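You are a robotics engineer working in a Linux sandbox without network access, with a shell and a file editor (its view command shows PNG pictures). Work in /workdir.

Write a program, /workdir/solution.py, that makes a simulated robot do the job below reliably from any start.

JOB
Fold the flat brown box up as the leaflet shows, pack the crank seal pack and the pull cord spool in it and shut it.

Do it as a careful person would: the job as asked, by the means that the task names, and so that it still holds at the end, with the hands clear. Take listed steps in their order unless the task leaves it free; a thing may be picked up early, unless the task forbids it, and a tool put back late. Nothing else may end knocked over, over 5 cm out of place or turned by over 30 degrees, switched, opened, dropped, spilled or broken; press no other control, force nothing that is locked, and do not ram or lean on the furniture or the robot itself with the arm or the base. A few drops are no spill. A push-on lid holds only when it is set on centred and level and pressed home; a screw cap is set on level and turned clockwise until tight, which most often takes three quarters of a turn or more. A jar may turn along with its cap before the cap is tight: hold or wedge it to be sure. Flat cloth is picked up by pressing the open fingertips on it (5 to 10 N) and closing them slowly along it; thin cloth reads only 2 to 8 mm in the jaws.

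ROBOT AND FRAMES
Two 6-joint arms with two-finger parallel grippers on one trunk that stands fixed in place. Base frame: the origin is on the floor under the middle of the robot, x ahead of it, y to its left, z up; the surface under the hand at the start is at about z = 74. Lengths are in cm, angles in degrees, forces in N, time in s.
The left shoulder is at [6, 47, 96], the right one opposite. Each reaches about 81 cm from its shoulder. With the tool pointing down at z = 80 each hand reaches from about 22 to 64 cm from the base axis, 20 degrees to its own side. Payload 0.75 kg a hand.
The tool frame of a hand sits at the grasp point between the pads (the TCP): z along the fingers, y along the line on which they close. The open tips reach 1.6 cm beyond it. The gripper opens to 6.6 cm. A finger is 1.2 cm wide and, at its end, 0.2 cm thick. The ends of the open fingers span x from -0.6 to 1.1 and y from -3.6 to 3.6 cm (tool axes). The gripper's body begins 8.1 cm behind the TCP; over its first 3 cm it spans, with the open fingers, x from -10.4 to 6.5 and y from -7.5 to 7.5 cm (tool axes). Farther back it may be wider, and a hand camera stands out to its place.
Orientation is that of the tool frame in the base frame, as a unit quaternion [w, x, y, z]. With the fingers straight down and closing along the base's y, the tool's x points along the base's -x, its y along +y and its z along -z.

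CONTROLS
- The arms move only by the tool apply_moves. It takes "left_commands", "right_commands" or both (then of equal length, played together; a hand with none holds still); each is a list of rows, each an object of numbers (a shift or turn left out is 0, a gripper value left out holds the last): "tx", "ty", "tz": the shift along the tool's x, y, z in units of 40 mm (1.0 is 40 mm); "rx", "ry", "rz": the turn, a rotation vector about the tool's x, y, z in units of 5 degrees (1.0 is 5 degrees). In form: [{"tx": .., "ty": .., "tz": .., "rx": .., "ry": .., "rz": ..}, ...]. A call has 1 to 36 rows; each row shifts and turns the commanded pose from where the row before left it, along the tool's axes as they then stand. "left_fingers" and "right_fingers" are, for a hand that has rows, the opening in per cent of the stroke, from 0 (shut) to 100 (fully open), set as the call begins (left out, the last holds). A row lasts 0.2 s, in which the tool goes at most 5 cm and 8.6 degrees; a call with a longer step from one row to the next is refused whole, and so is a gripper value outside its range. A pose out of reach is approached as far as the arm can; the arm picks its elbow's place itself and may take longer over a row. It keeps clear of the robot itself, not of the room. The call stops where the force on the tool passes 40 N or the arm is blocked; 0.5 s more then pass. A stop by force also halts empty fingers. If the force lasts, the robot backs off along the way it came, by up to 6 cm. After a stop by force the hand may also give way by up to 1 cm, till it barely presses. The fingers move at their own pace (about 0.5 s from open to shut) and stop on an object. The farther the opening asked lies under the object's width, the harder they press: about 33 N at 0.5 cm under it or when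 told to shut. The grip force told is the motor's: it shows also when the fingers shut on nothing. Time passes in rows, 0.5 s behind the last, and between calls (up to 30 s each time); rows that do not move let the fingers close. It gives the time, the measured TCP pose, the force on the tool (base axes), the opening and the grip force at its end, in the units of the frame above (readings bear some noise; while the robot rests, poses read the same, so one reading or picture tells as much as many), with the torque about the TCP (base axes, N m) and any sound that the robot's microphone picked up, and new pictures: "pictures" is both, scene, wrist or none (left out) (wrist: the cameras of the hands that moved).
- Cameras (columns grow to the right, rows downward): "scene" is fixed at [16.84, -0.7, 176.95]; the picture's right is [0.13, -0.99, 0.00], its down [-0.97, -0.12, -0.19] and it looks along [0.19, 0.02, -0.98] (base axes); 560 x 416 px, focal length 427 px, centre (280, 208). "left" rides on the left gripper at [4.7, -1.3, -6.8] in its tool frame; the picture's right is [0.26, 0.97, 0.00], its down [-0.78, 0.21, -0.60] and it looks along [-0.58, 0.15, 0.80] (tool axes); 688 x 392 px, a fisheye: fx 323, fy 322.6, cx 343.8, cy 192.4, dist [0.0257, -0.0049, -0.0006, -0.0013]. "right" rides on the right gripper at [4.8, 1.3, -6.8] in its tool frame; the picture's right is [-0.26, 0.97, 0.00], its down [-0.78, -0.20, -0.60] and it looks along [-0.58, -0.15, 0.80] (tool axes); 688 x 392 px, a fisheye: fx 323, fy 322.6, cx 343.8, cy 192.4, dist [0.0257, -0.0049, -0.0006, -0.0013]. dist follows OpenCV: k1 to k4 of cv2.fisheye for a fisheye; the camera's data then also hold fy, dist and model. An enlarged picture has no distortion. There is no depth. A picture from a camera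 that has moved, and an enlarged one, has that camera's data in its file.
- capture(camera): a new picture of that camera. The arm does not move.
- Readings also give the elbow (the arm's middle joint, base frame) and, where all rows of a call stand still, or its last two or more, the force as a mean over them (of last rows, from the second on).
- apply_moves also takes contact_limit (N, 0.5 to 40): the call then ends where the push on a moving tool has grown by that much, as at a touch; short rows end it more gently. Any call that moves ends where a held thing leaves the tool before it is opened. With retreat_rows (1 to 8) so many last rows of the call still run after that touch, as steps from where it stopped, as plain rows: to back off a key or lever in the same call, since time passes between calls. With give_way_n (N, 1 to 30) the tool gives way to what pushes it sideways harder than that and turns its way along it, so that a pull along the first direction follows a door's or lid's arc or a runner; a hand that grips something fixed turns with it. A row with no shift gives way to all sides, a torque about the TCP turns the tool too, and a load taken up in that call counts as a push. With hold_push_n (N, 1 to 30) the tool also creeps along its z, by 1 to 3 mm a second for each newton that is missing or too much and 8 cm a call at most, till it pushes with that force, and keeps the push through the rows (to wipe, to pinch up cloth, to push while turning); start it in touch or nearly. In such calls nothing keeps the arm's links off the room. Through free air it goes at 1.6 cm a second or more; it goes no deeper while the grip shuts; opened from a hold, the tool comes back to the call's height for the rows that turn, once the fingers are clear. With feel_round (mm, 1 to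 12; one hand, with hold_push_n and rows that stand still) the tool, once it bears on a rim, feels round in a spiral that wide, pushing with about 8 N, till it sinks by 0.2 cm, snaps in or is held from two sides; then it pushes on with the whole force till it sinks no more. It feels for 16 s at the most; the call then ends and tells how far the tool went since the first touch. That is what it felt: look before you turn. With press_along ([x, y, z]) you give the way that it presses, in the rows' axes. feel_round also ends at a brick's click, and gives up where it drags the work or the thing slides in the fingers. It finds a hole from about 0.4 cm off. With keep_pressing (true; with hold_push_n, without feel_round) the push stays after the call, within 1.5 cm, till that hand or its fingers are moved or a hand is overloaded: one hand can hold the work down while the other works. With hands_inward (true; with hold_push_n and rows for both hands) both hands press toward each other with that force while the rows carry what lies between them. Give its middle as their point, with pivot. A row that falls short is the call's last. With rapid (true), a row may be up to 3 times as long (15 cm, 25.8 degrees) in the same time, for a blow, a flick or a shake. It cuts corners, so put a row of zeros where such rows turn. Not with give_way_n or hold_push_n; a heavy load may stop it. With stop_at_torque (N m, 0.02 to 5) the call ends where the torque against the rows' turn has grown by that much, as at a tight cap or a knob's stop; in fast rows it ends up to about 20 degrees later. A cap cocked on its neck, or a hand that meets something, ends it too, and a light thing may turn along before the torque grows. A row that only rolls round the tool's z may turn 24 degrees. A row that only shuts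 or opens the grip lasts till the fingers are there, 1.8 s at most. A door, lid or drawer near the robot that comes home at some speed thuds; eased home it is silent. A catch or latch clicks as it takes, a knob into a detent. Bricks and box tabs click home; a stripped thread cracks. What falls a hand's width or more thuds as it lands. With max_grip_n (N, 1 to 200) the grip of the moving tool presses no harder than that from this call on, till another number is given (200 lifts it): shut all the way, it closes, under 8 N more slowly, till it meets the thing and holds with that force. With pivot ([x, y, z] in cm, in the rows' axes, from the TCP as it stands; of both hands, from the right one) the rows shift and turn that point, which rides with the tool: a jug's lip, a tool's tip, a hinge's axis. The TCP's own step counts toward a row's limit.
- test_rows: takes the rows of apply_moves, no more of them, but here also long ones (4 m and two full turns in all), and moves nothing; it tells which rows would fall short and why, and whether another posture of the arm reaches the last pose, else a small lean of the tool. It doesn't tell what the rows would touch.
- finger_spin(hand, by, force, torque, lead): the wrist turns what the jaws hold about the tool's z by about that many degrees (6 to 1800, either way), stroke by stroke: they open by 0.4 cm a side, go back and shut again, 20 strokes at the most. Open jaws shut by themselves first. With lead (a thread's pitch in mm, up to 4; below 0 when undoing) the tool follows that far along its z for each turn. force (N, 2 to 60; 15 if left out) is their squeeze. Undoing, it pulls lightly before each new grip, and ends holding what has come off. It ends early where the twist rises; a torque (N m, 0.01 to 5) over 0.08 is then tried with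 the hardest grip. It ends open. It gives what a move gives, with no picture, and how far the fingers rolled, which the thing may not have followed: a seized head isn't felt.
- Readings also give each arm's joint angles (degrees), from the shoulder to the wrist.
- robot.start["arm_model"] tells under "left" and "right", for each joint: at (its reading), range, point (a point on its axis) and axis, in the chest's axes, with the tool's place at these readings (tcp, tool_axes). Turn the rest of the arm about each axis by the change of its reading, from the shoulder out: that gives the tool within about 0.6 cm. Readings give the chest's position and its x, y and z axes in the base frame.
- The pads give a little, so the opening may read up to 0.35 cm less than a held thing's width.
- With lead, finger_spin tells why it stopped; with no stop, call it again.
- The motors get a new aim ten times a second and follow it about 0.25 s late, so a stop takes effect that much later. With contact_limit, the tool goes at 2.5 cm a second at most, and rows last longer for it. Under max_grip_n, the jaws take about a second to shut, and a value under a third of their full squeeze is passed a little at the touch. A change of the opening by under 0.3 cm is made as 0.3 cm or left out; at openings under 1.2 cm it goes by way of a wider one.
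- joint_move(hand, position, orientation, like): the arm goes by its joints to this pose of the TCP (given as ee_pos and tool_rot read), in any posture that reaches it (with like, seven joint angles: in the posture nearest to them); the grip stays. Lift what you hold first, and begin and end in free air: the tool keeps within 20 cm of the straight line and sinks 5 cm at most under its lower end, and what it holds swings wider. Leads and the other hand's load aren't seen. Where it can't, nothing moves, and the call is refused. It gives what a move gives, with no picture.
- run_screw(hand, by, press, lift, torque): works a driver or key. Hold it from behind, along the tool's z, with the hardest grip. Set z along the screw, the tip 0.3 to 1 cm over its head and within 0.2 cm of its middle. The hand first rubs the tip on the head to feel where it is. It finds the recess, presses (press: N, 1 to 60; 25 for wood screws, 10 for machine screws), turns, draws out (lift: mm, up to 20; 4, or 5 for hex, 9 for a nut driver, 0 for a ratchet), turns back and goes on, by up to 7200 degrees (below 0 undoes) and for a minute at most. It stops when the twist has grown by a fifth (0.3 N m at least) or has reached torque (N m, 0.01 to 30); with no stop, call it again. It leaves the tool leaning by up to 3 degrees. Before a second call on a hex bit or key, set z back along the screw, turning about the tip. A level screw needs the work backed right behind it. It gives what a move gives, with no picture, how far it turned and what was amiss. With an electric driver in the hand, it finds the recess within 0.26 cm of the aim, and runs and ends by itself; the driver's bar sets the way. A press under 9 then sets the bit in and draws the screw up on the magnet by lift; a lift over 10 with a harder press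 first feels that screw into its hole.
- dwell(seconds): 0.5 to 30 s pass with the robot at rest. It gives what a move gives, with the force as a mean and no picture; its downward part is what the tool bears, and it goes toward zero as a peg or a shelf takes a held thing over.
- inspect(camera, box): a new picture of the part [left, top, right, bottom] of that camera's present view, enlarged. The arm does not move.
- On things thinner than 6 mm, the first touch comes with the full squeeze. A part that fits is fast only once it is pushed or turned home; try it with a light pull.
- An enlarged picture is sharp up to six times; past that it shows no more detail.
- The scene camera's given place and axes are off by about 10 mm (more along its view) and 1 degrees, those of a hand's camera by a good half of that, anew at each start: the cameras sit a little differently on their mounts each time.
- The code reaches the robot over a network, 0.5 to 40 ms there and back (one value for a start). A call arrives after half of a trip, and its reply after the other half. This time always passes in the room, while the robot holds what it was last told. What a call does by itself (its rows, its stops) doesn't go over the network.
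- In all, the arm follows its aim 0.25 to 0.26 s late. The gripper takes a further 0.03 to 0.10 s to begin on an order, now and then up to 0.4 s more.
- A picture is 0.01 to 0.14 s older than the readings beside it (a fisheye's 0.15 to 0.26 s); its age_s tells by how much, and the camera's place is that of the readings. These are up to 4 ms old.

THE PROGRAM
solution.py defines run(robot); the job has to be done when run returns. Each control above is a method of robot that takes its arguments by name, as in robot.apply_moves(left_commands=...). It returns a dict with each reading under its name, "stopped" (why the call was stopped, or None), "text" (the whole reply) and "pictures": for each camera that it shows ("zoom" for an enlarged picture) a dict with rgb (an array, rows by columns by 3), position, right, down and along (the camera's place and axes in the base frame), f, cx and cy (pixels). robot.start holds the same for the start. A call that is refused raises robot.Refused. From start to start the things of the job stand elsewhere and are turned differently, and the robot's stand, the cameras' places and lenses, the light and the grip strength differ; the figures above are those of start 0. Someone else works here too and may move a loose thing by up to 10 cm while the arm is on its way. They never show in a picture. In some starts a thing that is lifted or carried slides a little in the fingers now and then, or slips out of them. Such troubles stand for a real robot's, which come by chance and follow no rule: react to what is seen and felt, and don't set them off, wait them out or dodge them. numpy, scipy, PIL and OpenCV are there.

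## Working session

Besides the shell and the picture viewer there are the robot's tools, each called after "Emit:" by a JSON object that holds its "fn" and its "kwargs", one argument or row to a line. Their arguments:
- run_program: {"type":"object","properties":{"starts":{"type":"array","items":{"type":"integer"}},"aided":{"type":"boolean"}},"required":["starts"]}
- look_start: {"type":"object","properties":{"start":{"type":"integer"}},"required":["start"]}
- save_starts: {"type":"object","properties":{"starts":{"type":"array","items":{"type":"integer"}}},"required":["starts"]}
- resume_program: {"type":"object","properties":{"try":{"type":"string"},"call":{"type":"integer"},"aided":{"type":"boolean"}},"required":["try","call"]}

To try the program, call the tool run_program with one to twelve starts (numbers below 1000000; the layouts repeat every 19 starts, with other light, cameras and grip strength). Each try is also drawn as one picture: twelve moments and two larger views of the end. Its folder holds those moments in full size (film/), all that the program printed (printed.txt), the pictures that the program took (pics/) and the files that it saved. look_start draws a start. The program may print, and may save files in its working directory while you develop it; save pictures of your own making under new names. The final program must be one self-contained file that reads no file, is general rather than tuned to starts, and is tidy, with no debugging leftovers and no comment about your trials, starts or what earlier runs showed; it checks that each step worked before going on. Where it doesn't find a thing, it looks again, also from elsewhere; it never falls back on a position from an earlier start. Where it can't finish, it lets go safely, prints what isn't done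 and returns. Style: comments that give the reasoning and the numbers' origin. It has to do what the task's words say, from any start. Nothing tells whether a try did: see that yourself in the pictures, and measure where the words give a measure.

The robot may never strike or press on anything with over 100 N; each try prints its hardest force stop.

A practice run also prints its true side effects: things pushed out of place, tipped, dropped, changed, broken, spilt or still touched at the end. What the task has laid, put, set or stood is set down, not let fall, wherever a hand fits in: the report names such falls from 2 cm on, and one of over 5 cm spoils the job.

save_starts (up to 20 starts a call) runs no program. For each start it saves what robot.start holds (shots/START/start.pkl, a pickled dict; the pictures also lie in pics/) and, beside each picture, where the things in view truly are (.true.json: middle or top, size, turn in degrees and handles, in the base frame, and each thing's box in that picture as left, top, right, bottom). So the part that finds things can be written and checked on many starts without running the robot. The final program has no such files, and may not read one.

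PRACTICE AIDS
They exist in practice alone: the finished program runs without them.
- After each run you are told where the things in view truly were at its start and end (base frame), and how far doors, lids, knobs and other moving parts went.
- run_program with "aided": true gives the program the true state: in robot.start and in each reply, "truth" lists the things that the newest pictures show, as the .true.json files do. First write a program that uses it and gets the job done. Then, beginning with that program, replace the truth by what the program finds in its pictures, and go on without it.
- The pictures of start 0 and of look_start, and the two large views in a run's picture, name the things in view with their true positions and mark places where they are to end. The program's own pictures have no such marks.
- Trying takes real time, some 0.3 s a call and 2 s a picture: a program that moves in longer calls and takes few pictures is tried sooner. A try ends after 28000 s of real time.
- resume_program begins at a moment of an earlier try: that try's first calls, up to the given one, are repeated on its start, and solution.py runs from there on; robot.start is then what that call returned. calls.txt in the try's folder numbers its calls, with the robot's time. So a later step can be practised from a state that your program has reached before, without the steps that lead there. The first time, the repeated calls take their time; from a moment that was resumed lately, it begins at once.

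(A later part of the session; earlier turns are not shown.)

```bash
cd /workdir && cat src/b_arm.py src/f_rig.py
```

```text
from a_math import *  #dev


# ---------------------------------------------------------------- the arms

# Links as robot.start["arm_model"] gives them with all joints at zero (cm).
UPPER_ARM, FOREARM, HAND = vec(5.955, 0, 30), 30.0, 19.97
UPPER, KINK = norm(UPPER_ARM), atan2d(UPPER_ARM[0], UPPER_ARM[2])
JOINT_LOW, JOINT_HIGH = vec(-175, -104, 2, -175, -105, -175), vec(175, 70, 178, 175, 126, 175)
# A joint stops short of its aim by its friction, and sags by a bias that differs from day to
# day (degrees, at 7 N m on the shoulder; both grow with that load, see Arm.expected_lag).
JOINT_FRICTION, JOINT_BIAS = vec(0.13, 1.06, 0.37, 0.13, 0.24, 0.2), vec(0.06, 0.3, 0, -0.27, 0.08, 0.2)
# N m per degree, from pressing on the table.
JOINT_STIFFNESS = vec(2.5, 4.8, 3.3, 1.5, 3.0, 1.0)
# Middle of the shut fingers' end, in the tool frame.
TIP = vec(0.41, 0, 1.6)
OPEN = 6.6
# Expected size of an arm's errors: six joint offsets (degrees; the task gives 2 to 6 for the
# tool), the camera's shift (cm) and turn on its mount, and the shoulder's sag per N m.
ERROR_SPREAD = vec(1.5, 1.5, 1.5, 4, 3, 4, 0.5, 0.5, 0.6, 0.4, 0.4, 0.4, 0.1)


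def spare(q):
    """How far joint angles stay from the limits, the straight wrist and the stretched elbow.

    In cm of the tool's way; 4 degrees at the wrist count as 1 cm.
    """
    degrees = np.minimum(np.minimum(q - JOINT_LOW, JOINT_HIGH - q).min(-1) - 3, q[..., 4] - 8)
    return np.minimum(degrees / 4, (UPPER + FOREARM) * (cosd(5.5) - cosd((q[..., 2] - KINK) / 2)))


class Arm:
    """One arm: kinematics, the errors of its readings, and the lag of its soft joints.

    "Motor" angles are those that the robot reads and aims at; "true" ones differ from
    them by offsets that are measured with the hand's camera (see Job.calibrate).
    """

    def __init__(self, name, start):
        self.name = name
        self.side = SIDE[name]
        self.shoulder = vec(start["chest position"]) + vec(start["arm_model"][name]["point"][1])
        # The left arm counts its three roll joints the other way round.
        self.signs = vec(-1, 1, 1, -1, 1, -1) if name == "left" else np.ones(6)
        self.errors = np.zeros(len(ERROR_SPREAD))
        self.bias, self.bias_count = JOINT_BIAS.copy(), np.ones(6)
        self.read(start)
        self.resync()
        # The hand rests beside the work or over the robot's deck: where it least hides the table
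        # from the fixed camera.
        eye = vec(start["pictures"]["scene"]["position"])
        sight = unit(vec(38, 0, TABLE) - eye)
        rests = [self.ik((vec(x, y * self.side, 108), attitude(0, 0, roll * self.side))) for x, y, roll in ((30, 36, 0), (11, 22, -60))]
        self.rest = max(rests, key=lambda q: norm(np.cross(self.chain(q)[1] - eye, sight)))

    def chain(self, q):
        """Elbow, wrist centre and tool axes at joint angles q."""
        waist = rot_z(q[0])
        fore = waist @ rot_y(q[1] + q[2])
        elbow = self.shoulder + waist @ rot_y(q[1]) @ UPPER_ARM
        return elbow, elbow + fore[:, 2] * FOREARM, fore @ rot_z(q[3]) @ rot_y(q[4]) @ rot_z(q[5])

    def fk(self, q):
        _, wrist, R = self.chain(q)
        return wrist + R[:, 2] * HAND, R

    def ik(self, pose, near=None):
        """Joint angles (elbow up, wrist bent forward) for a TCP pose, or for a stack of poses.

        A pose that is too far gives a straight elbow.
        """
        p, R = pose
        w = p - R[..., 2] * HAND - self.shoulder
        c = np.clip(((w * w).sum(-1) - UPPER ** 2 - FOREARM ** 2) / (2 * UPPER * FOREARM), -1, 1)
        bend, waist = np.degrees(np.arccos(c)), atan2d(w[..., 1], w[..., 0])
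        shoulder = (atan2d(np.hypot(w[..., 0], w[..., 1]), w[..., 2]) - KINK
                    - atan2d(FOREARM * sind(bend), UPPER + FOREARM * c))
        # The tool's axes, seen from the forearm.
        pitch, turn = (shoulder + bend + KINK)[..., None], waist[..., None]
        out = R[..., 0, :] * cosd(turn) + R[..., 1, :] * sind(turn)
        x = out * cosd(pitch) - R[..., 2, :] * sind(pitch)
        y = R[..., 1, :] * cosd(turn) - R[..., 0, :] * sind(turn)
        z = out * sind(pitch) + R[..., 2, :] * cosd(pitch)
        q = np.stack([waist, shoulder, bend + KINK, atan2d(y[..., 2], x[..., 2]),
                      np.degrees(np.arccos(np.clip(z[..., 2], -1, 1))), atan2d(z[..., 1], -z[..., 0])], -1)
        if near is not None:
            q[..., 3::2] += 360 * np.round((near - q)[..., 3::2] / 360)
        return q

    def load(self, q):
        """Rough gravity torque on the shoulder, N m (three lumped links of under 1 kg)."""
        elbow, wrist, R = self.chain(q)
        out = vec(cosd(q[0]), sind(q[0]), 0)
        moment = 0.95 * elbow + 1.35 * wrist + 7.2 * R[:, 2] - 2.3 * self.shoulder
        return max(0.098 * moment @ out, 2.5)

    def offsets(self, q, errors=None):
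        e = self.errors if errors is None else errors
        return e[:6] + vec(0, e[12] * (self.load(q) - 8), 0, 0, 0, 0)

    def true_pose(self, q=None, errors=None):
        q = self.q if q is None else q
        return self.fk(q + self.offsets(q, errors))

    def mount(self, errors=None):
        """The camera's pose in the tool frame."""
        e = self.errors if errors is None else errors
        s = self.side
        nominal = axes((-0.5767, 0.1529 * s, 0.8025), (-0.7758, 0.2053 * s, -0.5966))
        return nudge((vec(4.75, -1.26 * s, -6.76), nominal), e[6:12])

    def camera_pose(self, q=None, errors=None):
        return compose(self.true_pose(q, errors), self.mount(errors))

    def motor_angles(self, pose, near=None):
        """Motor angles that put the TCP truly at the pose; None where the joints can't."""
        q = self.ik(pose, near)
        q = q - self.offsets(q)
        return q if spare(q) >= 0 else None

    def read(self, reply):
        n = self.name
        w, x, y, z = reply[n + "_tool_rot"]
        self.read_pose = vec(reply[n + "_ee_pos"]), Rotation.from_quat([x, y, z, w]).as_matrix()
        self.q = vec(reply[n + "_joint angles"])[[0, 1, 3, 4, 5, 6]] * self.signs
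        # The pose is read more finely than the angles (0.1 mm against 0.1 degree).
        fine = self.ik(self.read_pose, self.q)
        if np.abs(fine - self.q).max() < 1:
            self.q = (self.q + fine) / 2
        self.force = vec(reply[n + "_contact_force"])
        self.opening = reply[n + "_opening"]

    def resync(self):
        """The robot's commanded pose has become the measured one (start, or after a stop)."""
        self.command, self.goal, self.aim = self.read_pose, self.q.copy(), self.q.copy()
        self.heading, self.push, self.pushed = np.zeros(6), np.zeros(3), self.q.copy()

    def expected_lag(self, q):
        """Where the joints come to rest against their aim, in free air."""
        extra = vec(0, self.load(q) - 7, 0, 0, 0, 0)
        return self.bias + 0.155 * extra - self.heading * (JOINT_FRICTION + 0.08 * extra)

    def astray(self):
        """In free air the hand comes to within half a centimetre of its goal."""
        return norm(self.fk(self.q)[0] - self.fk(self.goal)[0]) > 1

    def learn_lag(self, moved):
        """After a move through free air, update the bias of the joints that moved clearly."""
        clear = (np.abs(moved) > 1.5) & (np.abs(self.heading) == 1)
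        self.bias_count = np.minimum(self.bias_count + clear, 6)
        self.bias += clear * (self.q - self.aim - self.expected_lag(self.q)) / self.bias_count

    def yielding(self, q, force):
        """How far beyond q the joints have to be aimed for the fingertips to push with this force."""
        def tips(x):
            p, R = self.fk(x)
            return p + R @ TIP
        return force @ jacobian(tips, q)[1] * np.degrees(0.01) / JOINT_STIFFNESS

    def rows(self, path):
        """apply_moves rows for a list of (motor angles, push), aimed ahead by the joints' lag."""
        out = []
        p, R = self.command
        for q, push in path:
            pushed = q + self.yielding(q, push) if push.any() else q
            self.heading = np.clip(self.heading + (pushed - self.pushed) / 0.1, -1, 1)
            self.goal, self.push, self.pushed, self.aim = q, push, pushed, pushed - self.expected_lag(q)
            p1, R1 = self.fk(self.aim)
            shift, turn = R.T @ (p1 - p), rotvec(R.T @ R1)
            # A row may go 5 cm and 8.6 degrees; the rest is made up in the next one.
            k = min(1, 4.9 / max(norm(shift), 1e-9), 8.4 / max(norm(turn), 1e-9))
            shift, turn = k * shift, k * turn
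            values = np.r_[shift / 4, turn / 5]
            out.append({key: float(v) for key, v in zip(("tx", "ty", "tz", "rx", "ry", "rz"), values)})
            p, R = p + R @ shift, R @ rot(turn)
        self.command = p, R
        return out

    def straight(self, q, pose, speed, turn=7.0):
        """Motor angles, one a row, from q to a true pose; the fingertips go in a straight line."""
        p0, R0 = self.true_pose(q)
        t0, t1 = p0 + R0 @ TIP, pose[0] + pose[1] @ TIP
        d = rotvec(R0.T @ pose[1])
        n = max(1, int(np.ceil(max(norm(t1 - t0) / speed, norm(d) / turn) - 1e-3)))
        path = []
        for i in range(1, n + 1):
            R = R0 @ rot(d * i / n)
            q = self.motor_angles((t0 + (t1 - t0) * i / n - R @ TIP, R), q)
            if q is None:
                raise Trouble(f"the {self.name} hand cannot reach {np.round(pose[0], 1)}")
            path.append(q)
        return path

    def sweep(self, q0, q1, speed=4.0, turn=7.5):
        """Motor angles, one a row, that go evenly in every joint from q0 to q1."""
        poses = [self.fk(q0 + (q1 - q0) * t) for t in np.linspace(0, 1, 7)]
        pace = max(max(norm(a[0] - b[0]) / speed, norm(rotvec(a[1].T @ b[1])) / turn)
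                   for a, b in zip(poses, poses[1:]))
        n = max(1, int(np.ceil(6 * pace)))
        return [(q0 + (q1 - q0) * i / n, np.zeros(3)) for i in range(1, n + 1)]
from e_room import *  #dev


# ---------------------------------------------------------------- moving

def station(point, R, push=(0, 0, 0), contact=TIP):
    """A tool pose that brings `contact` (tool frame) to a point, and the push of the fingers there."""
    return (vec(point) - R @ contact, R), vec(push)


def in_room(place, *stations):
    """Stations of a thing's frame in the base frame, with the thing at this place."""
    frame = on_table(place)
    return [(compose(frame, pose), frame[1] @ push) for pose, push in stations]


class Act:
    """What a hand does in one go, in the frame of what it works on.

    It comes to `start` through free air with the jaws `opening` wide and then runs its legs.
    `helper` is the start and opening of the other hand, if that joins in.
    """

    def __init__(self, hand, start, opening, helper=None):
        self.hand, self.legs, self.last = hand, [], start
        self.starts = {hand: (start, opening), **({OTHER[hand]: helper} if helper else {})}

    def then(self, speed, *stations, other=None, opening=None, **options):
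        """Add a leg through stations, at `speed` cm a row; options are those of Rig.perform."""
        paths = {self.hand: stations, **({OTHER[self.hand]: other} if other else {})}
        self.legs.append((speed, paths, opening, options))
        self.last = stations[-1] if stations else self.last
        return self

    def poses(self, hand):
        """Every pose of one hand, with its opening."""
        (pose, _), opening = self.starts[hand]
        poses = [(pose, opening)]
        for _, paths, width, _ in self.legs:
            opening = opening if width is None or hand != self.hand else width
            poses += [(pose, opening) for pose, _ in paths.get(hand, ())]
        return poses

    def balls(self, hand, first=0):
        """The room that one hand takes up, thinned out to one ball a cubic centimetre."""
        balls = np.vstack([hand_balls(hand, *pose) for pose in self.poses(hand)[first:]])
        return balls[np.unique(np.round(balls), axis=0, return_index=True)[1]]


class Rig:
    """Both arms, moved by true poses, and the cameras."""

    def __init__(self, robot):
        self.robot, self.reply = robot, robot.start
        self.arms = {hand: Arm(hand, robot.start) for hand in HANDS}
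        self.scene, self.room = Scene(self.arms), Room()
        self.latest = {c: View(c, robot.start["pictures"][c], self.arms.get(c)) for c in (*HANDS, "scene")}
        self.clicks = 0
        self.holding = None    # the act by which a hand is pressing the box down
        self.jolted = []    # an idle hand whose commanded pose was reset by the other's stop

    def take(self, reply):
        self.reply = reply
        self.clicks += sum(line.count("click") for line in reply["text"].splitlines() if "heard" in line)
        for arm in self.arms.values():
            arm.read(reply)

    def play(self, paths, fingers=None, wait=0, free=False, laden=False, **options):
        """Run paths (hand: list of motor angles and push) together; False if they were cut short.

        fingers gives openings in cm; wait adds rows at rest; free says that nothing is touched
        on the way, so that the joints' lag can be learned from it. The robot also stops when card
        merely slides through the jaws; that counts only if the hand is `laden`, meant to hold on.
        """
        paths, self.jolted = {**{hand: [] for hand in self.jolted}, **paths}, []
        count = max(max(len(path) for path in paths.values()) + wait, 1)
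        paths = {hand: list(path) or [(self.arms[hand].goal, self.arms[hand].push)] for hand, path in paths.items()}
        paths = {hand: path + path[-1:] * (count - len(path)) for hand, path in paths.items()}
        for hand, width in (fingers or {}).items():
            options[hand + "_fingers"] = float(np.clip(100 * width / OPEN, 0, 100))
        before = {hand: self.arms[hand].q for hand in paths}
        for i in range(0, count, 36):
            rows = {hand + "_commands": self.arms[hand].rows(path[i:i + 36]) for hand, path in paths.items()}
            self.take(self.robot.apply_moves(**rows, **options))
            trace(self, paths)  #dev
            stopped = self.reply["stopped"] or ""
            if stopped or "out of reach" in self.reply["text"]:
                for hand, arm in self.arms.items():
                    if hand in paths:
                        arm.resync()
                    elif stopped:
                        arm.command, self.jolted = arm.read_pose, [hand]
                if laden or "left the tool" not in stopped:
                    return False
                row = re.search(r"row (\d+)", stopped)
                done = min(i + (int(row[1]) if row else 36), count) - 1
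                return self.play({hand: path[done:] for hand, path in paths.items()}, **options)
        for hand in paths:
            if free and not self.arms[hand].astray():
                self.arms[hand].learn_lag(self.arms[hand].q - before[hand])
        return True

    def path(self, hand, stations, speed, turn):
        """A path through stations of the base frame, in straight lines."""
        arm = self.arms[hand]
        path = [(arm.goal, arm.push)]
        for pose, push in stations:
            q, before = path[-1]
            leg = arm.straight(q, pose, speed, turn)
            # A push grows by 3 N a row at most.
            leg += leg[-1:] * (int(norm(push - before) / 3) + 1 - len(leg))
            path += [(q, before + (push - before) * (i + 1) / len(leg)) for i, q in enumerate(leg)]
        return path[1:]

    def move(self, speed, stations, turn=7.0, **options):
        """Take the hands through their stations (hand: list) at `speed` cm and `turn` degrees a row."""
        return self.play({hand: self.path(hand, way, speed, turn) for hand, way in stations.items()}, **options)

    def perform(self, act, place, confirm=None):
        """Run an act's legs on a thing at this place; Trouble as soon as one goes wrong.

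        Besides the options of `play`, a leg may have `relax` (stop pushing first, where the
        hand now is), `landing` (what the table then bears beyond the push is taken off the next
        leg's; near its shoulder an arm is so stiff that 3 mm make 20 N), `grip` (the least and
        greatest opening that means "held") and `expect` (handed to `confirm` after the leg).
        """
        arm, excess = self.arms[act.hand], 0.0
        for speed, paths, opening, options in act.legs:
            options = dict(options, fingers=None if opening is None else {act.hand: opening}, laden="grip" in options)
            (least, most), expected = options.pop("grip", (-1, 99)), options.pop("expect", None)
            landing, borne = options.pop("landing", False), arm.force[2]
            if options.pop("relax", False):
                arm.goal, arm.push = arm.q.copy(), np.zeros(3)
            paths = {hand: [(pose, push + excess * UP) for pose, push in in_room(place, *way)] for hand, way in paths.items()}
            if not self.move(speed, paths, **options):
                raise Trouble(f"the {act.hand} hand was stopped ({self.reply['stopped'] or 'out of reach'})")
            excess = landing * max(arm.force[2] - borne + arm.push[2] - 4, 0)
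            if options.get("free") and arm.astray():
                raise Trouble(f"the {act.hand} hand has met something")
            if not least <= arm.opening <= most:
                raise Trouble(f"the {act.hand} hand's grip reads {arm.opening} cm")
            if expected:
                confirm(expected)

    def back_off(self, hand, opening):
        """Stop pushing, let go, and draw the fingers out the way they point, then upward."""
        arm = self.arms[hand]
        arm.goal, arm.push = arm.q.copy(), np.zeros(3)
        self.play({hand: []})
        self.play({hand: []}, {hand: opening}, wait=2, max_grip_n=200)
        for back, up in ((4, 0), (2, 5), (0, 3)):
            p, R = arm.true_pose(arm.goal)
            pose = p - back * R[:, 2] + up * UP, R
            if arm.motor_angles(pose, arm.goal) is not None and self.room.fixed_gaps(pose[0] - 10 * R[:, 2]) > 3:
                self.move(1.2, {hand: [(pose, np.zeros(3))]})

    def free_hands(self):
        """After trouble: every hand that is at the work draws back, the one that holds the box down last."""
        for hand, arm in self.arms.items():
            if not self.is_holding(hand) and self.clearance(hand, [arm.q], arm.opening)[0] < 2:
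                self.back_off(hand, OPEN if arm.opening > 3 else 3)
        self.let_go()

    def from_other(self, hand, balls):
        other = self.arms[OTHER[hand]]
        return ball_gaps(balls, arm_balls(other, other.goal, other.opening))

    def clearance(self, hand, angles, opening, load=None):
        """For each set of motor angles, how far the arm stays from everything but its load (cm)."""
        balls = np.vstack([arm_balls(self.arms[hand], q, opening) for q in angles])
        points, (p, R) = balls[:, :3], on_table(self.scene.place)
        gaps = [*card_gaps((points - p) @ R, self.scene.angles).values(), points[:, 2] - TABLE,
                *(thing_gaps(*thing, points) for thing in self.room.things.items() if thing[0] != load),
                self.room.fixed_gaps(points) + 1]
        gaps = np.minimum(np.min(gaps, 0) - balls[:, 3], self.from_other(hand, balls) - 0.5)
        return gaps.reshape(len(angles), -1).min(1)

    def route(self, hand, q1, opening):
        """Joint sweeps from where the hand is to q1 that keep 2.5 cm clear, or nearly; else None."""
        arm = self.arms[hand]
        q0 = arm.goal

        def raised(q, back, up):
            p, R = arm.true_pose(q)
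            return arm.motor_angles((p - back * R[:, 2] + up * UP, R), q)

        def slack(vias):
            path = [q for a, b in zip([q0] + vias, vias + [q1]) for q, _ in arm.sweep(a, b, 2.5, 10)]
            tips = np.array([arm.fk(q)[0] for q in path])
            # Near its two ends the way may be as tight as they are.
            wanted = np.min([np.minimum(2.5, gap - 0.3 + 0.2 * np.linalg.norm(tips - arm.fk(q)[0], axis=1))
                             for q, gap in zip((q0, q1), ends)], 0)
            return (self.clearance(hand, path, opening) - wanted).min()

        ends = self.clearance(hand, (q0, q1), opening)
        rises = ((0, 0), (6, 0), (0, 7), (6, 7), (4, 14))
        lists = [[raised(q, *rise) for q, rise in ((q0, a), (q1, b)) if any(rise)] for a in rises for b in rises]
        lists = sorted((vias for vias in lists if all(q is not None for q in vias)), key=len)
        middle = (q0 + q1) / 2
        detours = [q for q in (raised(middle, 0, 12), raised(middle, 10, 15), arm.rest) if q is not None]
        lists += [vias[:1] + [q] + vias[1:] for q in detours for vias in lists if len(vias) != 1]
        best = (-np.inf, None)
        for vias in lists:
            best = max(best, (slack(vias), vias), key=lambda b: b[0])
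            if best[0] >= 0:
                break
        if best[0] > -1.2:
            return [row for a, b in zip([q0] + best[1], best[1] + [q1]) for row in arm.sweep(a, b)]

    def travel(self, hand, q, opening=OPEN, polite=False):
        """Bring a hand through free air to motor angles q; an idle other hand makes way, unless `polite`."""
        arm, other = self.arms[hand], OTHER[hand]
        if np.abs(q - arm.goal).max() < 0.5 and abs(opening - arm.opening) < 0.3:
            return
        crowded = self.from_other(hand, arm_balls(arm, q, opening)).min() < 0.5
        rows = None if crowded else self.route(hand, q, opening)
        if rows is None and not polite and not self.is_holding(other):
            self.retire(other)
            rows = self.route(hand, q, opening)
        if rows is None:
            raise Trouble(f"no free way for the {hand} hand")
        if not self.play({hand: rows}, {hand: opening}, free=True):
            self.back_off(hand, opening)
            raise Trouble(f"the {hand} hand was stopped on its way")
        if arm.astray():
            # Then the robot's commanded pose isn't the one reckoned with, but where the joints tell.
            log("ASTRAY", hand)  #dev
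            arm.command = arm.fk(arm.q - arm.expected_lag(arm.q))
            self.play({hand: []}, wait=2)

    def retire(self, hand):
        self.travel(hand, self.arms[hand].rest, polite=True)

    def clear_away(self):
        self.let_go()
        for hand, arm in self.arms.items():
            self.travel(hand, arm.rest)

    def is_holding(self, hand):
        return self.holding is not None and self.holding.hand == hand

    def make_way(self, hand, poses):
        """Send the other hand off if it is idle and within 2 cm of these poses (with openings) of this one."""
        arm = self.arms[hand]
        balls = np.vstack([arm_balls(arm, arm.ik(pose), opening) for pose, opening in poses])
        if self.from_other(hand, balls).min() < 2 and not self.is_holding(OTHER[hand]):
            self.retire(OTHER[hand])

    def approach(self, act, place):
        """Bring the act's hands to their starts."""
        if len(act.starts) == 1:
            self.make_way(act.hand, [(compose(on_table(place), pose), w) for pose, w in act.poses(act.hand)])
        for hand, (start, opening) in act.starts.items():
            q = self.arms[hand].motor_angles(in_room(place, start)[0][0])
            if q is None:
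                raise Trouble(f"the {hand} hand cannot reach its work")
            self.travel(hand, q, opening)

    def let_go(self):
        """Lift the hand that holds the box down."""
        if self.holding is not None:
            hand, arm = self.holding.hand, self.arms[self.holding.hand]
            p, R = arm.true_pose()
            poses = [(p + up * UP, R) for up in (0.3, 8.5)]
            self.make_way(hand, [(pose, arm.opening) for pose in poses])
            self.holding = None
            self.move(2, {hand: [(pose, np.zeros(3)) for pose in poses]})

    def viewpoints(self, hand, target, distance=26):
        """Motor angles from which the hand's camera sees a point, those from straight above first."""
        arm = self.arms[hand]
        sights = [-UP] + [rot_z(a) @ rot_y(tilt) @ -UP for tilt in (22, 42) for a in range(0, 360, 45)]
        found = []
        for sight, spin in itertools.product(sights, range(0, 360, 45)):
            # The fingers take up the picture's lower part, so the point is put 15 degrees above its middle.
            camera = target - distance * sight, axes(sight, (cosd(spin), sind(spin), 0)) @ rot_x(-15)
            q = arm.motor_angles(compose(camera, invert(arm.mount())))
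            if q is not None and spare(q) > 1.5 and abs(q[3]) < 120:
                found.append(q)
        return [q for q, gap in zip(found, self.clearance(hand, found, OPEN) if found else ()) if gap > 3]

    def views(self, *cameras):
        # A picture can be a quarter of a second old, so the arms first come to rest.
        self.take(self.robot.dwell(seconds=0.5))
        for c in cameras:
            self.latest[c] = View(c, self.robot.capture(camera=c)["pictures"][c], self.arms.get(c), self.latest[c].picture.gain)
        return [self.latest[c] for c in cameras]

    def shots(self, views):
        return [(view.picture, view.world_pose(self.scene.state)) for view in views]
```

```bash
cd /workdir && cat src/g_acts.py src/h_steps.py
```

```text
from f_rig import *  #dev


# ---------------------------------------------------------------- the folds
#
# A crease springs back to about 0.62 * (its greatest angle) - 4 degrees, once that angle has
# been held for 3.5 s (17 rows). So whatever has to stay square by itself is bent to some 155.
# The table is slippery: one hand presses the box down while the other works on it.

def mark(s):
    return "+" if s > 0 else "-"


def pad_corner(R, outward):
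    """The lowest point on the pad of that open finger which lies toward `outward` (tool frame)."""
    return TIP + (-0.49 * np.sign(round(R[2, 0], 1)), OPEN / 2 * np.sign(R[:, 1] @ outward), 0)


class Swing:
    """Stations for one open finger's pad that follows a panel round a crease on the table.

    With `guard`, the hand turns along the arc about its other finger, which so stays low and
    keeps the card behind the crease from rising.
    """

    def __init__(self, R, hinge, outward, guard=False):
        self.R, self.hinge, self.outward, self.guard = R, vec(*hinge, 0), vec(*outward, 0), guard
        self.pad = pad_corner(R, self.outward)

    def at(self, out, up, push=(0, 0, 0), turn=0.0):
        R = rot(turn * np.cross(self.outward, UP)) @ self.R
        return station(self.hinge + out * self.outward + up * UP, R, push, self.pad)

    def arc(self, angle, radius, inward=0.0, onward=0.0, sink=0.0):
        c, s = cosd(angle), sind(angle)
        push = (-inward * c - onward * s) * self.outward + (onward * c - inward * s) * UP
        up = radius * s - sink
        return self.at(radius * c, up, push, self.guard * np.degrees(up / OPEN))


@functools.lru_cache(None)
def hold(hand, point, leans, force, opening=0.0):
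    """Press on the flat card. Open jaws, with their two tips, also keep it from turning."""
    def at(z, push=0):
        return station((*point, z), attitude(*leans), (0, 0, -push))
    return Act(hand, at(9), opening).then(2, at(1.5), free=True).then(0.5, at(CARD), at(CARD, force))


def pry(hand, swing, radius, height, end, force):
    """Lift a panel by its free edge, which is `height` above the table.

    No finger fits under flat card. So a pad that leans like a ramp is pressed against the edge,
    hard enough for friction to carry it, and goes up the arc with it. The tip is held down while
    that push builds up, or it would ride over the edge.
    """
    begin = np.degrees(np.arcsin(np.clip(height / radius, 0, 1)))
    sink, down = min(height, 1.8), height < 0.5
    out, low = radius * cosd(begin) + 0.4, radius * sind(begin) - sink

    def lifted(a, share=1.0):
        return swing.arc(a, radius, share * force * np.interp(a, (15, 70), (1, 0.4)), share * min(0.18 * (a - begin), 3.5), sink)

    act = Act(hand, swing.at(radius + 0.8, 9), OPEN).then(2, swing.at(out, low + 1.2), free=True)
    act.then(0.4, swing.at(out, low, -2 * down * UP), landing=down).then(0.4, swing.arc(begin, radius, force, -7 * down, sink))
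    act.then(0.4, *map(lifted, np.linspace(begin, end, 5)), wait=8)
    act.then(0.6, lifted(0.7 * end, 0.5), swing.arc(0.5 * end, radius + 0.2, sink=sink), swing.at(radius + 0.9, 2))
    return act.then(2, swing.at(radius + 0.9, 9), free=True)


def side_swing(hand, s, lean, roll):
    # Leaning 11 degrees keeps the idle finger off the card.
    own = SIDE[hand]
    return Swing(attitude(-11 * s, -lean * own, roll * own), (HALF_U * s, 2 * own), (s, 0))


def lift_side(hand, swing, angle):
    """Two strokes bring a side to about 30 degrees, from where a finger gets behind it."""
    return pry(hand, swing, 5.77, 5.77 * sind(max(angle, 0)), 30 if angle < 7 else 66, 14)


def fold_side(hand, swing, angle):
    """Push a side over to 154 degrees. Its ears then lie on the walls and resist, hence 10 N."""
    out, low = 5.77 * cosd(angle) + 0.35, min(5.77 * sind(angle) - 1.5, 4)

    def over(a, push):
        return swing.arc(a - 3.5, 4.55, onward=push)

    act = Act(hand, swing.at(out + 0.8, 9), OPEN).then(1.5, swing.at(out + 0.8, low), free=True)
    act.then(0.5, swing.at(out, low), *(swing.arc(a, 5.77, 2, min(0.15 * (a - angle), 4), 1.4) for a in np.arange(angle + 8, 92, 13)))
    act.then(0.6, over(105, 4), over(120, 4.5), over(135, 6), over(146, 9), over(154, 10.5), wait=32)
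    return act.then(0.9, over(135, 2), over(120, 2), over(100, 2), swing.at(2.85, 4.7), swing.at(2.85, 9))


def on_card(angles, panel, point, fingers, flip, **changes):
    """A station with the fingertips at a point of a panel, pointing as given in its frame."""
    p, R = fold({**angles, **changes})[panel]
    return station(p + R @ vec(point), R @ axes(fingers, (0, 0, flip)))


# One card between the pads reads 0.2, nothing 0.0.
ONE_CARD = (0.08, 0.45)


def bend(hand, grip, angle, most, rest, wide):
    """Take a panel by its faces and turn it about its crease; grip(angle, back) gives the stations.

    Pushing won't do here: the crease that the panel hangs from is softer than its own.
    """
    act = Act(hand, grip(angle, 6), wide).then(1.5, grip(angle, 0), free=True)
    act.then(1, opening=0, wait=3, grip=ONE_CARD)
    act.then(0.7, *(grip(a, 0) for a in np.linspace(angle, most, 10)[1:]), wait=17, grip=ONE_CARD)
    act.then(0.7, *(grip(a, 0) for a in np.linspace(most, rest, 5)[1:]))
    return act.then(1, opening=2.6, wait=2).then(1.5, grip(rest, 6))


def fold_ear(hand, angles, s, t, flip):
    side, ear = "side" + mark(s), ("back ear" if t > 0 else "front ear") + mark(s)

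    def grip(angle, back):
        return on_card(angles, ear, (s * (12.4 + 0.85 * back), t * 11.2, 0), (-s, 0, 0), flip, **{ear: angle, side: 87})

    # Folding the side has bent the ear backward; the open jaws gather in 20 degrees of that.
    return bend(hand, grip, max(angles[ear], min(angles[ear] + 20, 2)), 156, 88, 6)


def turn_wing(angles, s, tilt, flip):
    """A wing can be turned to 120 degrees in the grip; then the hand would meet the flap."""
    wing, fingers = "wing" + mark(s), vec(-s * sind(tilt), -cosd(tilt), 0)

    def grip(angle, back):
        return on_card(angles, wing, vec(s * 12.2, 24, 0) - 1.2 * back * fingers, fingers, flip, **{wing: angle})

    return bend("left", grip, angles[wing], 120, 68, 4)


def pinch_wing(angles, s, tilt, flip):
    """Squeeze wing and lid together, 4.1 cm from their crease, to 166 degrees.

    That leaves the wing at about 94; under 87 it would jam on the side's top as the lid shuts.
    """
    lid = fold(angles)["lid"]

    def half(angle):
        return (180 - angle) / 2

    def width(angle):
        return 2 * (4.1 * sind(half(angle)) + CARD / 2 * cosd(half(angle)))

    def at(angle, back=0.0, v=23.3):
        c, n = cosd(half(angle)), sind(half(angle))
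        middle = vec(-s * c, 0, n)
        R = axes(vec(0, -cosd(tilt), 0) + middle * sind(tilt), flip * vec(s * n, 0, c))
        corner = TIP + (0.49 * np.sign(R[:, 0] @ middle), 0, 0)
        point = vec(s * LID_HALF, v, 0) + middle * (4.1 * c - CARD / 2 * n - back)
        return station(lid[0] + lid[1] @ point, lid[1] @ R, contact=corner)

    first = 90 if angles["wing" + mark(s)] < 78 else 100
    act = Act("left", at(first, 4, 28), OPEN).then(1.2, at(first, 4), at(first, 1), free=True).then(0.6, at(first))
    for angle in np.linspace(first, 166, 5)[1:]:
        act.then(0.8, at(angle), opening=width(angle), wait=1 if angle < 166 else 26)
    return act.then(1, at(110), opening=OPEN).then(1.5, at(100, 3), at(100, 4, 29))


def turn_flap(angles, tilt, flip):
    """The flap is left at under 60 degrees, so that it presses on the front wall from inside."""
    fingers = vec(sind(tilt), -cosd(tilt), 0)

    def grip(angle, back):
        return on_card(angles, "flap", vec(0, 32, 0) - back * fingers, fingers, flip, flap=angle)

    return bend("left", grip, angles["flap"], 105, 59, 4)


def raise_wall(hand, swing, length, radius, push):
    """Slip a finger under the lifted end of the front wall or the lid, `length` from the crease, and stand it up."""
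    act = Act(hand, swing.at(length + 1.5, 7), OPEN).then(1.5, swing.at(length + 1.2, 2.5), free=True)
    act.then(0.5, swing.at(length + 1, 0.55), swing.at(length - 0.9, 0.55))
    rise = ((75 / radius, length - 1.5), (150 / radius + 3, (length + radius) / 2 - 0.8), (30, radius))
    act.then(0.9, *(swing.arc(a, r, onward=push) for a, r in rise))
    act.then(0.4 + radius / 20, *(swing.arc(a, radius, onward=push) for a in (45, 60, 75, 90, 98)), wait=15)
    return act.then(1.7, *(swing.arc(a, radius) for a in (78, 60, 42)), swing.arc(32, length + 2))


def roll_front(angles):
    """Roll the front wall over the ears and snap its tabs into their slots.

    One finger leads the inner wall round while the other, outside, keeps the front wall upright.
    """
    def on_inner(turn, radius, front=90):
        """A point (v, z) of the inner wall's outer face; `turn` is the bend of the two top creases together."""
        top = vec(0, 6.07) + 0.68 * vec(sind(turn / 2), cosd(turn / 2))
        point = top + radius * vec(sind(turn), cosd(turn)) + CARD / 2 * vec(-cosd(turn), sind(turn))
        return rot_z(90 - front)[:2, :2] @ point - (HALF_V, 0)

    def pad(point, tilt, opening=OPEN, turn=0.0, push=0.0):
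        return station((0, *point), attitude(0, tilt, 0), push * vec(0, cosd(turn), -sind(turn)), TIP + (0, opening / 2, 0))

    def lead(turn, front=90, radius=4.6, push=0):
        return pad(on_inner(turn, radius, front), 35 - turn / 18, OPEN, turn, push)

    def astride(z, push=0):
        return station((0, -7.33, z), attitude(0, 0, 0), (0, 0, -push))

    front, bent = angles["front"], angles["top"] + angles["inner"]
    if front > 75 and bent > 145:
        # Rolled already, only not yet locked.
        act = Act("right", astride(9), 5).then(1, astride(2.1), free=True)
    else:
        front, bent = min(front, 60), np.clip(bent, 15, 89)
        act = Act("right", lead(bent - 10, front - 9, 8.7), OPEN).then(1.5, lead(bent - 10, front - 9, 1.4))
        act.then(0.7, *(lead(bent, angle, 1.4) for angle in np.linspace(front, 84, 5)))
        # Of the two top creases, the one that gives first grows softer and takes the whole bend. That has
        # to be the front wall's: so the finger pushes close to them, and drags outward as it goes.
        for turn, radius, push in ((30, 1.4, 11), (45, 1.5, 12), (60, 1.7, 11), (75, 1.9, 10), (90, 2.2, 9), (102, 2.6, 8), (100, 4.6, 4)):
            if turn > bent:
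                act.then(0.3, lead(turn, 90, radius, push))
        for turn, radius, tilt in ((110, 4.6, 20), (128, 4.6, 8), (146, 4.6, 0), (162, 4.4, -2)):
            point = on_inner(turn, radius)
            opening = (point[0] + 8.1) / cosd(tilt)
            act.then(0.5, pad(point, tilt, opening, turn, 3), opening=opening, wait=1)
    # The tabs drag on the bottom and lock unless the pinch also lifts them a little. Then a
    # light grip slides down and takes the inner wall along till they click.
    act.then(0.12, astride(2.1), astride(2.7), opening=0, wait=3).then(0.5, opening=0, wait=4, max_grip_n=13)
    for z, push in ((2.5, 5), (2.3, 10), (2.1, 14), (1.8, 16)):
        act.then(0.3, astride(z, push), wait=1)
    return act.then(1, relax=True, wait=3).then(1, opening=3, wait=3, max_grip_n=200).then(1.5, astride(9))


def shut_lid(angles, lean, roll):
    """Shut the lid with the wings inside the sides and the flap inside the front wall.

    The open left hand takes the back wall and the lid like a V-block. The right first keeps the
    box from sliding away, then tucks the flap in, and at last presses the lid home.
    `gape` is the lid's angle above level.
    """
    def left(point, push=(0, 0)):
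        return station((0, *point), attitude(0, -lean, 0), (0, *push), TIP - (0, OPEN / 2 + 0.13, 0))

    def right(point, push=0):
        return station((0, *point), attitude(0, 50, roll), (0, push, 0))

    def press(z, push=0):
        return station((0, -5.5, z), attitude(0, 25, roll), (0, 0, -push))

    def under(angle, radius):
        return left(vec(HALF_V, CARD / 2) + radius * vec(cosd(angle), sind(angle)) + CARD / 2 * vec(sind(angle), -cosd(angle)))

    def along(gape, distance, above=CARD / 2):
        return distance * vec(-cosd(gape), sind(gape)) + above * vec(sind(gape), cosd(gape))

    hinge = vec(HALF_V, 5.94)

    def on_lid(gape, distance):
        return left(hinge + along(gape, distance), along(gape, 0, -2.5))

    def on_flap(gape, flap, off=0.25):
        # Nearer the flap's crease than 3 cm, the push would bend the lid down instead.
        return hinge + along(gape, LID_LENGTH, 0) + along(gape - flap, np.interp(flap, (60, 112), (3.9, 3.3)), off)

    def steady(gape):
        return on_lid(gape, 4.3 / cosd(gape))

    first, flap = min(angles["back"] + 0.7 * angles["lid"], 70), angles["flap"]
    act = Act("left", under(first - 14, 27), OPEN, helper=(right((-11, 7)), 0.0))
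    act.then(1.2, under(first - 14, 24), under(first - 12, 18), other=[right((-8, 4.3))], free=True)
    act.then(1.2, *(under(a, r) for a, r in ((first, 18), (max(first, 55), 17), (70, 14.5), (82, 12), (90, 10.7))))
    # The flap's edge clears the front wall from a gape of 22; the finger sinks by some 3 more.
    act.then(0.4, *(on_lid(gape, 4.9) for gape in (75, 60, 50, 40, 33)))
    act.then(1.5, other=[right((-12, 6)), right(on_flap(30, flap, 2) - (3, 0)), right(on_flap(30, flap, 1.5))])
    for gape, angle, push in ((30, flap, 0), (30, 75, 0), (30, 92, 3), (30, 112, 5), (25, 112, 5), (20, 110, 4), (16, 104, 3)):
        act.then(0.5, steady(gape + 3 * (gape > 20)), other=[right(on_flap(gape, angle), push)])
    # Pressing the lid home on a flap that is still outside would bend that backward for good.
    act.then(1, steady(12), other=[right((-14, 9))], expect={"back": (88, 3), "lid": (83, 5), "flap": (92, 20)})
    act.then(1, other=[press(11), press(9.5)])
    act.then(0.3, steady(8), other=[press(6.1, 2)], wait=22)
    act.then(1, left((6, 10)), left((10, 16)))
    return act.then(1, other=[press(6.3), press(12)])


def grip_side(hand, angles, s, lean, flip):
    """Take a standing side by its top, to slide the box."""
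    def at(u):
        return on_card(angles, "side" + mark(s), (s * u, 2 * SIDE[hand], 0), (-s * cosd(lean), -SIDE[hand] * sind(lean), 0), flip)
    return Act(hand, at(19), 3).then(1.5, at(13.4), free=True).then(1, opening=0, wait=3, grip=ONE_CARD)


def above_thing(tilt, z, spot=(0, 0, 0)):
    """The jaws across a thing's width, z above its foot; `tilt` leans the hand along its length."""
    return station((spot[0], spot[1], z + 0.5 * abs(sind(tilt))), rot_z(spot[2]) @ attitude(tilt, 0, 0))


# The pack is 5 wide and the spool 5.2; the pads give by up to 0.35.
ONE_THING = (4.3, 5.6)
# Carrying heights of the fingertips: clear of the other thing, and of the box's walls.
CARRY_LOW, CARRY_HIGH = 3.7, 8.0


def eyeing_thing(tilt, spot=(0, 0, 0)):
    """The hand's camera looks 36 degrees ahead of the fingers, so it sees a thing whole from a little behind it."""
    back = (3.5 + 0.15 * tilt) * vec(cosd(spot[2]), sind(spot[2]), 0)
    return above_thing(tilt, CARRY_HIGH, spot - back)


def pick_up(hand, tilt, floor):
    act = Act(hand, eyeing_thing(tilt), OPEN)
    act.then(1.5, above_thing(tilt, CARRY_HIGH), above_thing(tilt, floor + 2.8), free=True)
    act.then(0.4, above_thing(tilt, floor + 0.45), free=True)
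    return act.then(1, opening=0, wait=6, max_grip_n=25, grip=ONE_THING)


def set_down(hand, tilt, floor, spot=(0, 0, 0)):
    act = Act(hand, above_thing(tilt, CARRY_HIGH, spot), 5.2)
    act.then(1.2, above_thing(tilt, floor + 1.8, spot), grip=ONE_THING).then(0.4, above_thing(tilt, floor + 0.35, spot), wait=1)
    act.then(1, opening=OPEN, wait=3, max_grip_n=200)
    return act.then(1.2, above_thing(tilt, CARRY_HIGH, spot), eyeing_thing(tilt, spot))
from g_acts import *  #dev


# ---------------------------------------------------------------- the leaflet's steps

class Step:
    """One step of the job.

    ways(angles) lists the ways to do it, the best first, as (hold or None, act). `result` has
    the angles that it should leave, first those of the creases that it works on (`worked` of
    them), which are then measured to `within` degrees. gain(angles) is how far the step has
    got; it is repeated till that reaches `wanted`, and after `tries` goes `least` will do.
    """

    def __init__(self, name, ways, result, wanted, least=None, gain=None, worked=1, within=2.5, tries=4):
        self.name, self.ways, self.result, self.within, self.tries = name, ways, result, within, tries
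        self.title = "pack the " + name if name in CORNERS else name
        self.creases = list(result)[:worked]
        self.gain = gain or (lambda angles: angles[self.creases[0]])
        self.wanted, self.least = wanted, wanted if least is None else least


def side_steps(s):
    side, name = "side" + mark(s), "the far side" if s > 0 else "the near side"

    def ways(stroke):
        return lambda angles: [
            (hold(OTHER[hand], (-3.5 * s, -3 * own), leans, 21 - 2 * s), stroke(hand, side_swing(hand, s, lean, roll), angles[side]))
            for lean in (18, 33) for roll in (-90, 90) for hand, own in SIDE.items()
            for leans in ((3 + 7 * s, 32 * own, 0), (15, 48 * own, 90 * own))]

    # Under 86 degrees, the ears stand in the way of the front wall's roll.
    return [Step("lift " + name, ways(lift_side), {side: 32}, 25, within=4, tries=7),
            Step("fold up " + name, ways(fold_side), {side: 89, "front ear" + mark(s): -30, "back ear" + mark(s): -30},
                 86, 83, within=1, tries=3)]


def ear_step(s, t):
    def ways(angles):
        holds = {"left": [hold("left", (0, 15), (0, -25, 0), 15), hold("left", (-3 * s, 22), (10, -35, 0), 15)],
                 "right": [hold("right", (0, -15), (0, 25, 0), 15), hold("right", (-4 * s, -18), (10, 40, 90), 15)]}
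        acts = [fold_ear(hand, angles, s, t, flip) for hand in HANDS for flip in (1, -1)]
        return [(holds[OTHER[act.hand]][i], act) for i in (0, 1) for act in acts]

    # Once in, an ear is card against card to the cameras: they only show that it is no longer out.
    ear = ("back ear" if t > 0 else "front ear") + mark(s)
    return Step(f"fold in the {'far' if s > 0 else 'near'} {ear[:-1]}", ways, {ear: 87, "side" + mark(s): 87}, 70, within=None)


def edge_height(panel, v):
    return lambda angles: on_panel(angles, panel, 0, v)[2] - CARD / 2


# Once the tabs are in their slots, they hold the front wall, the front ears and the sides so.
LOCKED = {"front": 89.6, "top": 81, "inner": 98.5, "front ear+": 89.6, "front ear-": 89.6, "side+": 89.3, "side-": 89.3}


def front_steps():
    held = hold("left", (0, 4.5), (0, -40, 0), 20)
    height = edge_height("inner", -19.77)

    def lift(angles):
        # The inner wall bends at its two top creases, 6.2 cm from its edge.
        return [(held, pry("right", Swing(attitude(0, 14, 0), (0, -13.57), (0, -1)), 6.2, height(angles), 50, 12))]

    def stand(angles):
        return [(held, raise_wall("right", Swing(attitude(0, 40, 0), (0, -HALF_V), (0, -1)), 12.12, 9.5, 2.5))]

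    return [Step("lift the front wall's edge", lift, {"top": 13, "inner": 3}, 1.0, gain=height, within=4, tries=7),
            Step("stand the front wall up", stand, {"front": 45, "top": 13, "inner": 3}, 33, within=4),
            Step("roll the front wall over the ears", lambda angles: [(held, roll_front(angles))],
                 LOCKED, 2, 1, gain=lambda facts: facts["clicks"], worked=3, within=None)]


def back_steps():
    holds = [hold("right", (0, v), leans, 22) for v, leans in ((-1, (0, 15, 0)), (1, (15, 20, 0)))]
    height = edge_height("flap", 32.67)

    def lift(angles):
        # Unguarded, the whole lid would rise and spring back, unless the edge were pushed with some 20 N.
        swings = [Swing(attitude(0, -10, roll), (0, 27.17), (0, 1), guard=True) for roll in (0, 180)]
        acts = [pry("left", swing, 5.5, height(angles), 46, 14) for swing in swings]
        return [(held, act) for act in acts for held in holds]

    def stand(angles):
        acts = [raise_wall("left", Swing(attitude(0, -35, roll), (0, HALF_V), (0, 1)), 25.02, 21.5, 1) for roll in (0, 180)]
        return [(held, act) for act in acts for held in holds]

    return [Step("lift the lid's edge", lift, {"flap": 16}, 1.0, gain=height, within=4, tries=7),
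            Step("stand the back wall up", stand, {"back": 36, "flap": 17, "lid": 0}, 24, within=1.5)]


def lid_holds(v, force):
    return [hold("right", (0, v), (0, lean, roll), force, OPEN) for lean in (22, 31) for roll in (90, -90)]


def wing_steps(s):
    wing, name = "wing" + mark(s), "the far wing" if s > 0 else "the near wing"

    def ways(stroke, tilts):
        return lambda angles: [(held, act) for act in [stroke(angles, s, tilt, -1) for tilt in tilts] for held in lid_holds(1, 26)]

    return [Step("turn up " + name, ways(turn_wing, (30, 20) if s > 0 else (15, 25)), {wing: 65}, 52, within=4),
            Step("fold in " + name, ways(pinch_wing, (14, 22)), {wing: 94.5, "back": 32}, 89.5, 86.5, within=1.5)]


def flap_step():
    def ways(angles):
        return [(held, act) for act in [turn_flap(angles, tilt, -1) for tilt in (25, 12, 35)] for held in lid_holds(-1.5, 22)]
    return Step("fold in the lid's flap", ways, {"flap": 57}, 45, within=3)


# Where the things go (u, v, turn): clear of each other, the fingers, the wings and the flap.
SPOTS_IN_BOX = {PACK: (-2.2, 0.4, 90), SPOOL: (3.9, 0.2, 0)}


def pack_step(name):
    u, v, turn = SPOTS_IN_BOX[name]
    acts = [set_down("right", tilt, CARD, (u, v, turn + flip)) for tilt in (0, 15, -15) for flip in (0, 180)]
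    return Step(name, lambda angles: [(None, act) for act in acts], {}, 0, tries=6)


def shut_step():
    return Step("shut the lid", lambda angles: [(None, shut_lid(angles, 48, roll)) for roll in (90, -90)],
                {"lid": 91, "back": 89, "flap": 86}, 176, 172, gain=lambda angles: angles["lid"] + angles["back"],
                worked=2, within=2, tries=3)


def all_steps():
    return [*side_steps(1), *side_steps(-1), *(ear_step(s, t) for t in (-1, 1) for s in (1, -1)),
            *front_steps(), *back_steps(), *wing_steps(1), *wing_steps(-1), flap_step(),
            pack_step(PACK), pack_step(SPOOL), shut_step()]
```

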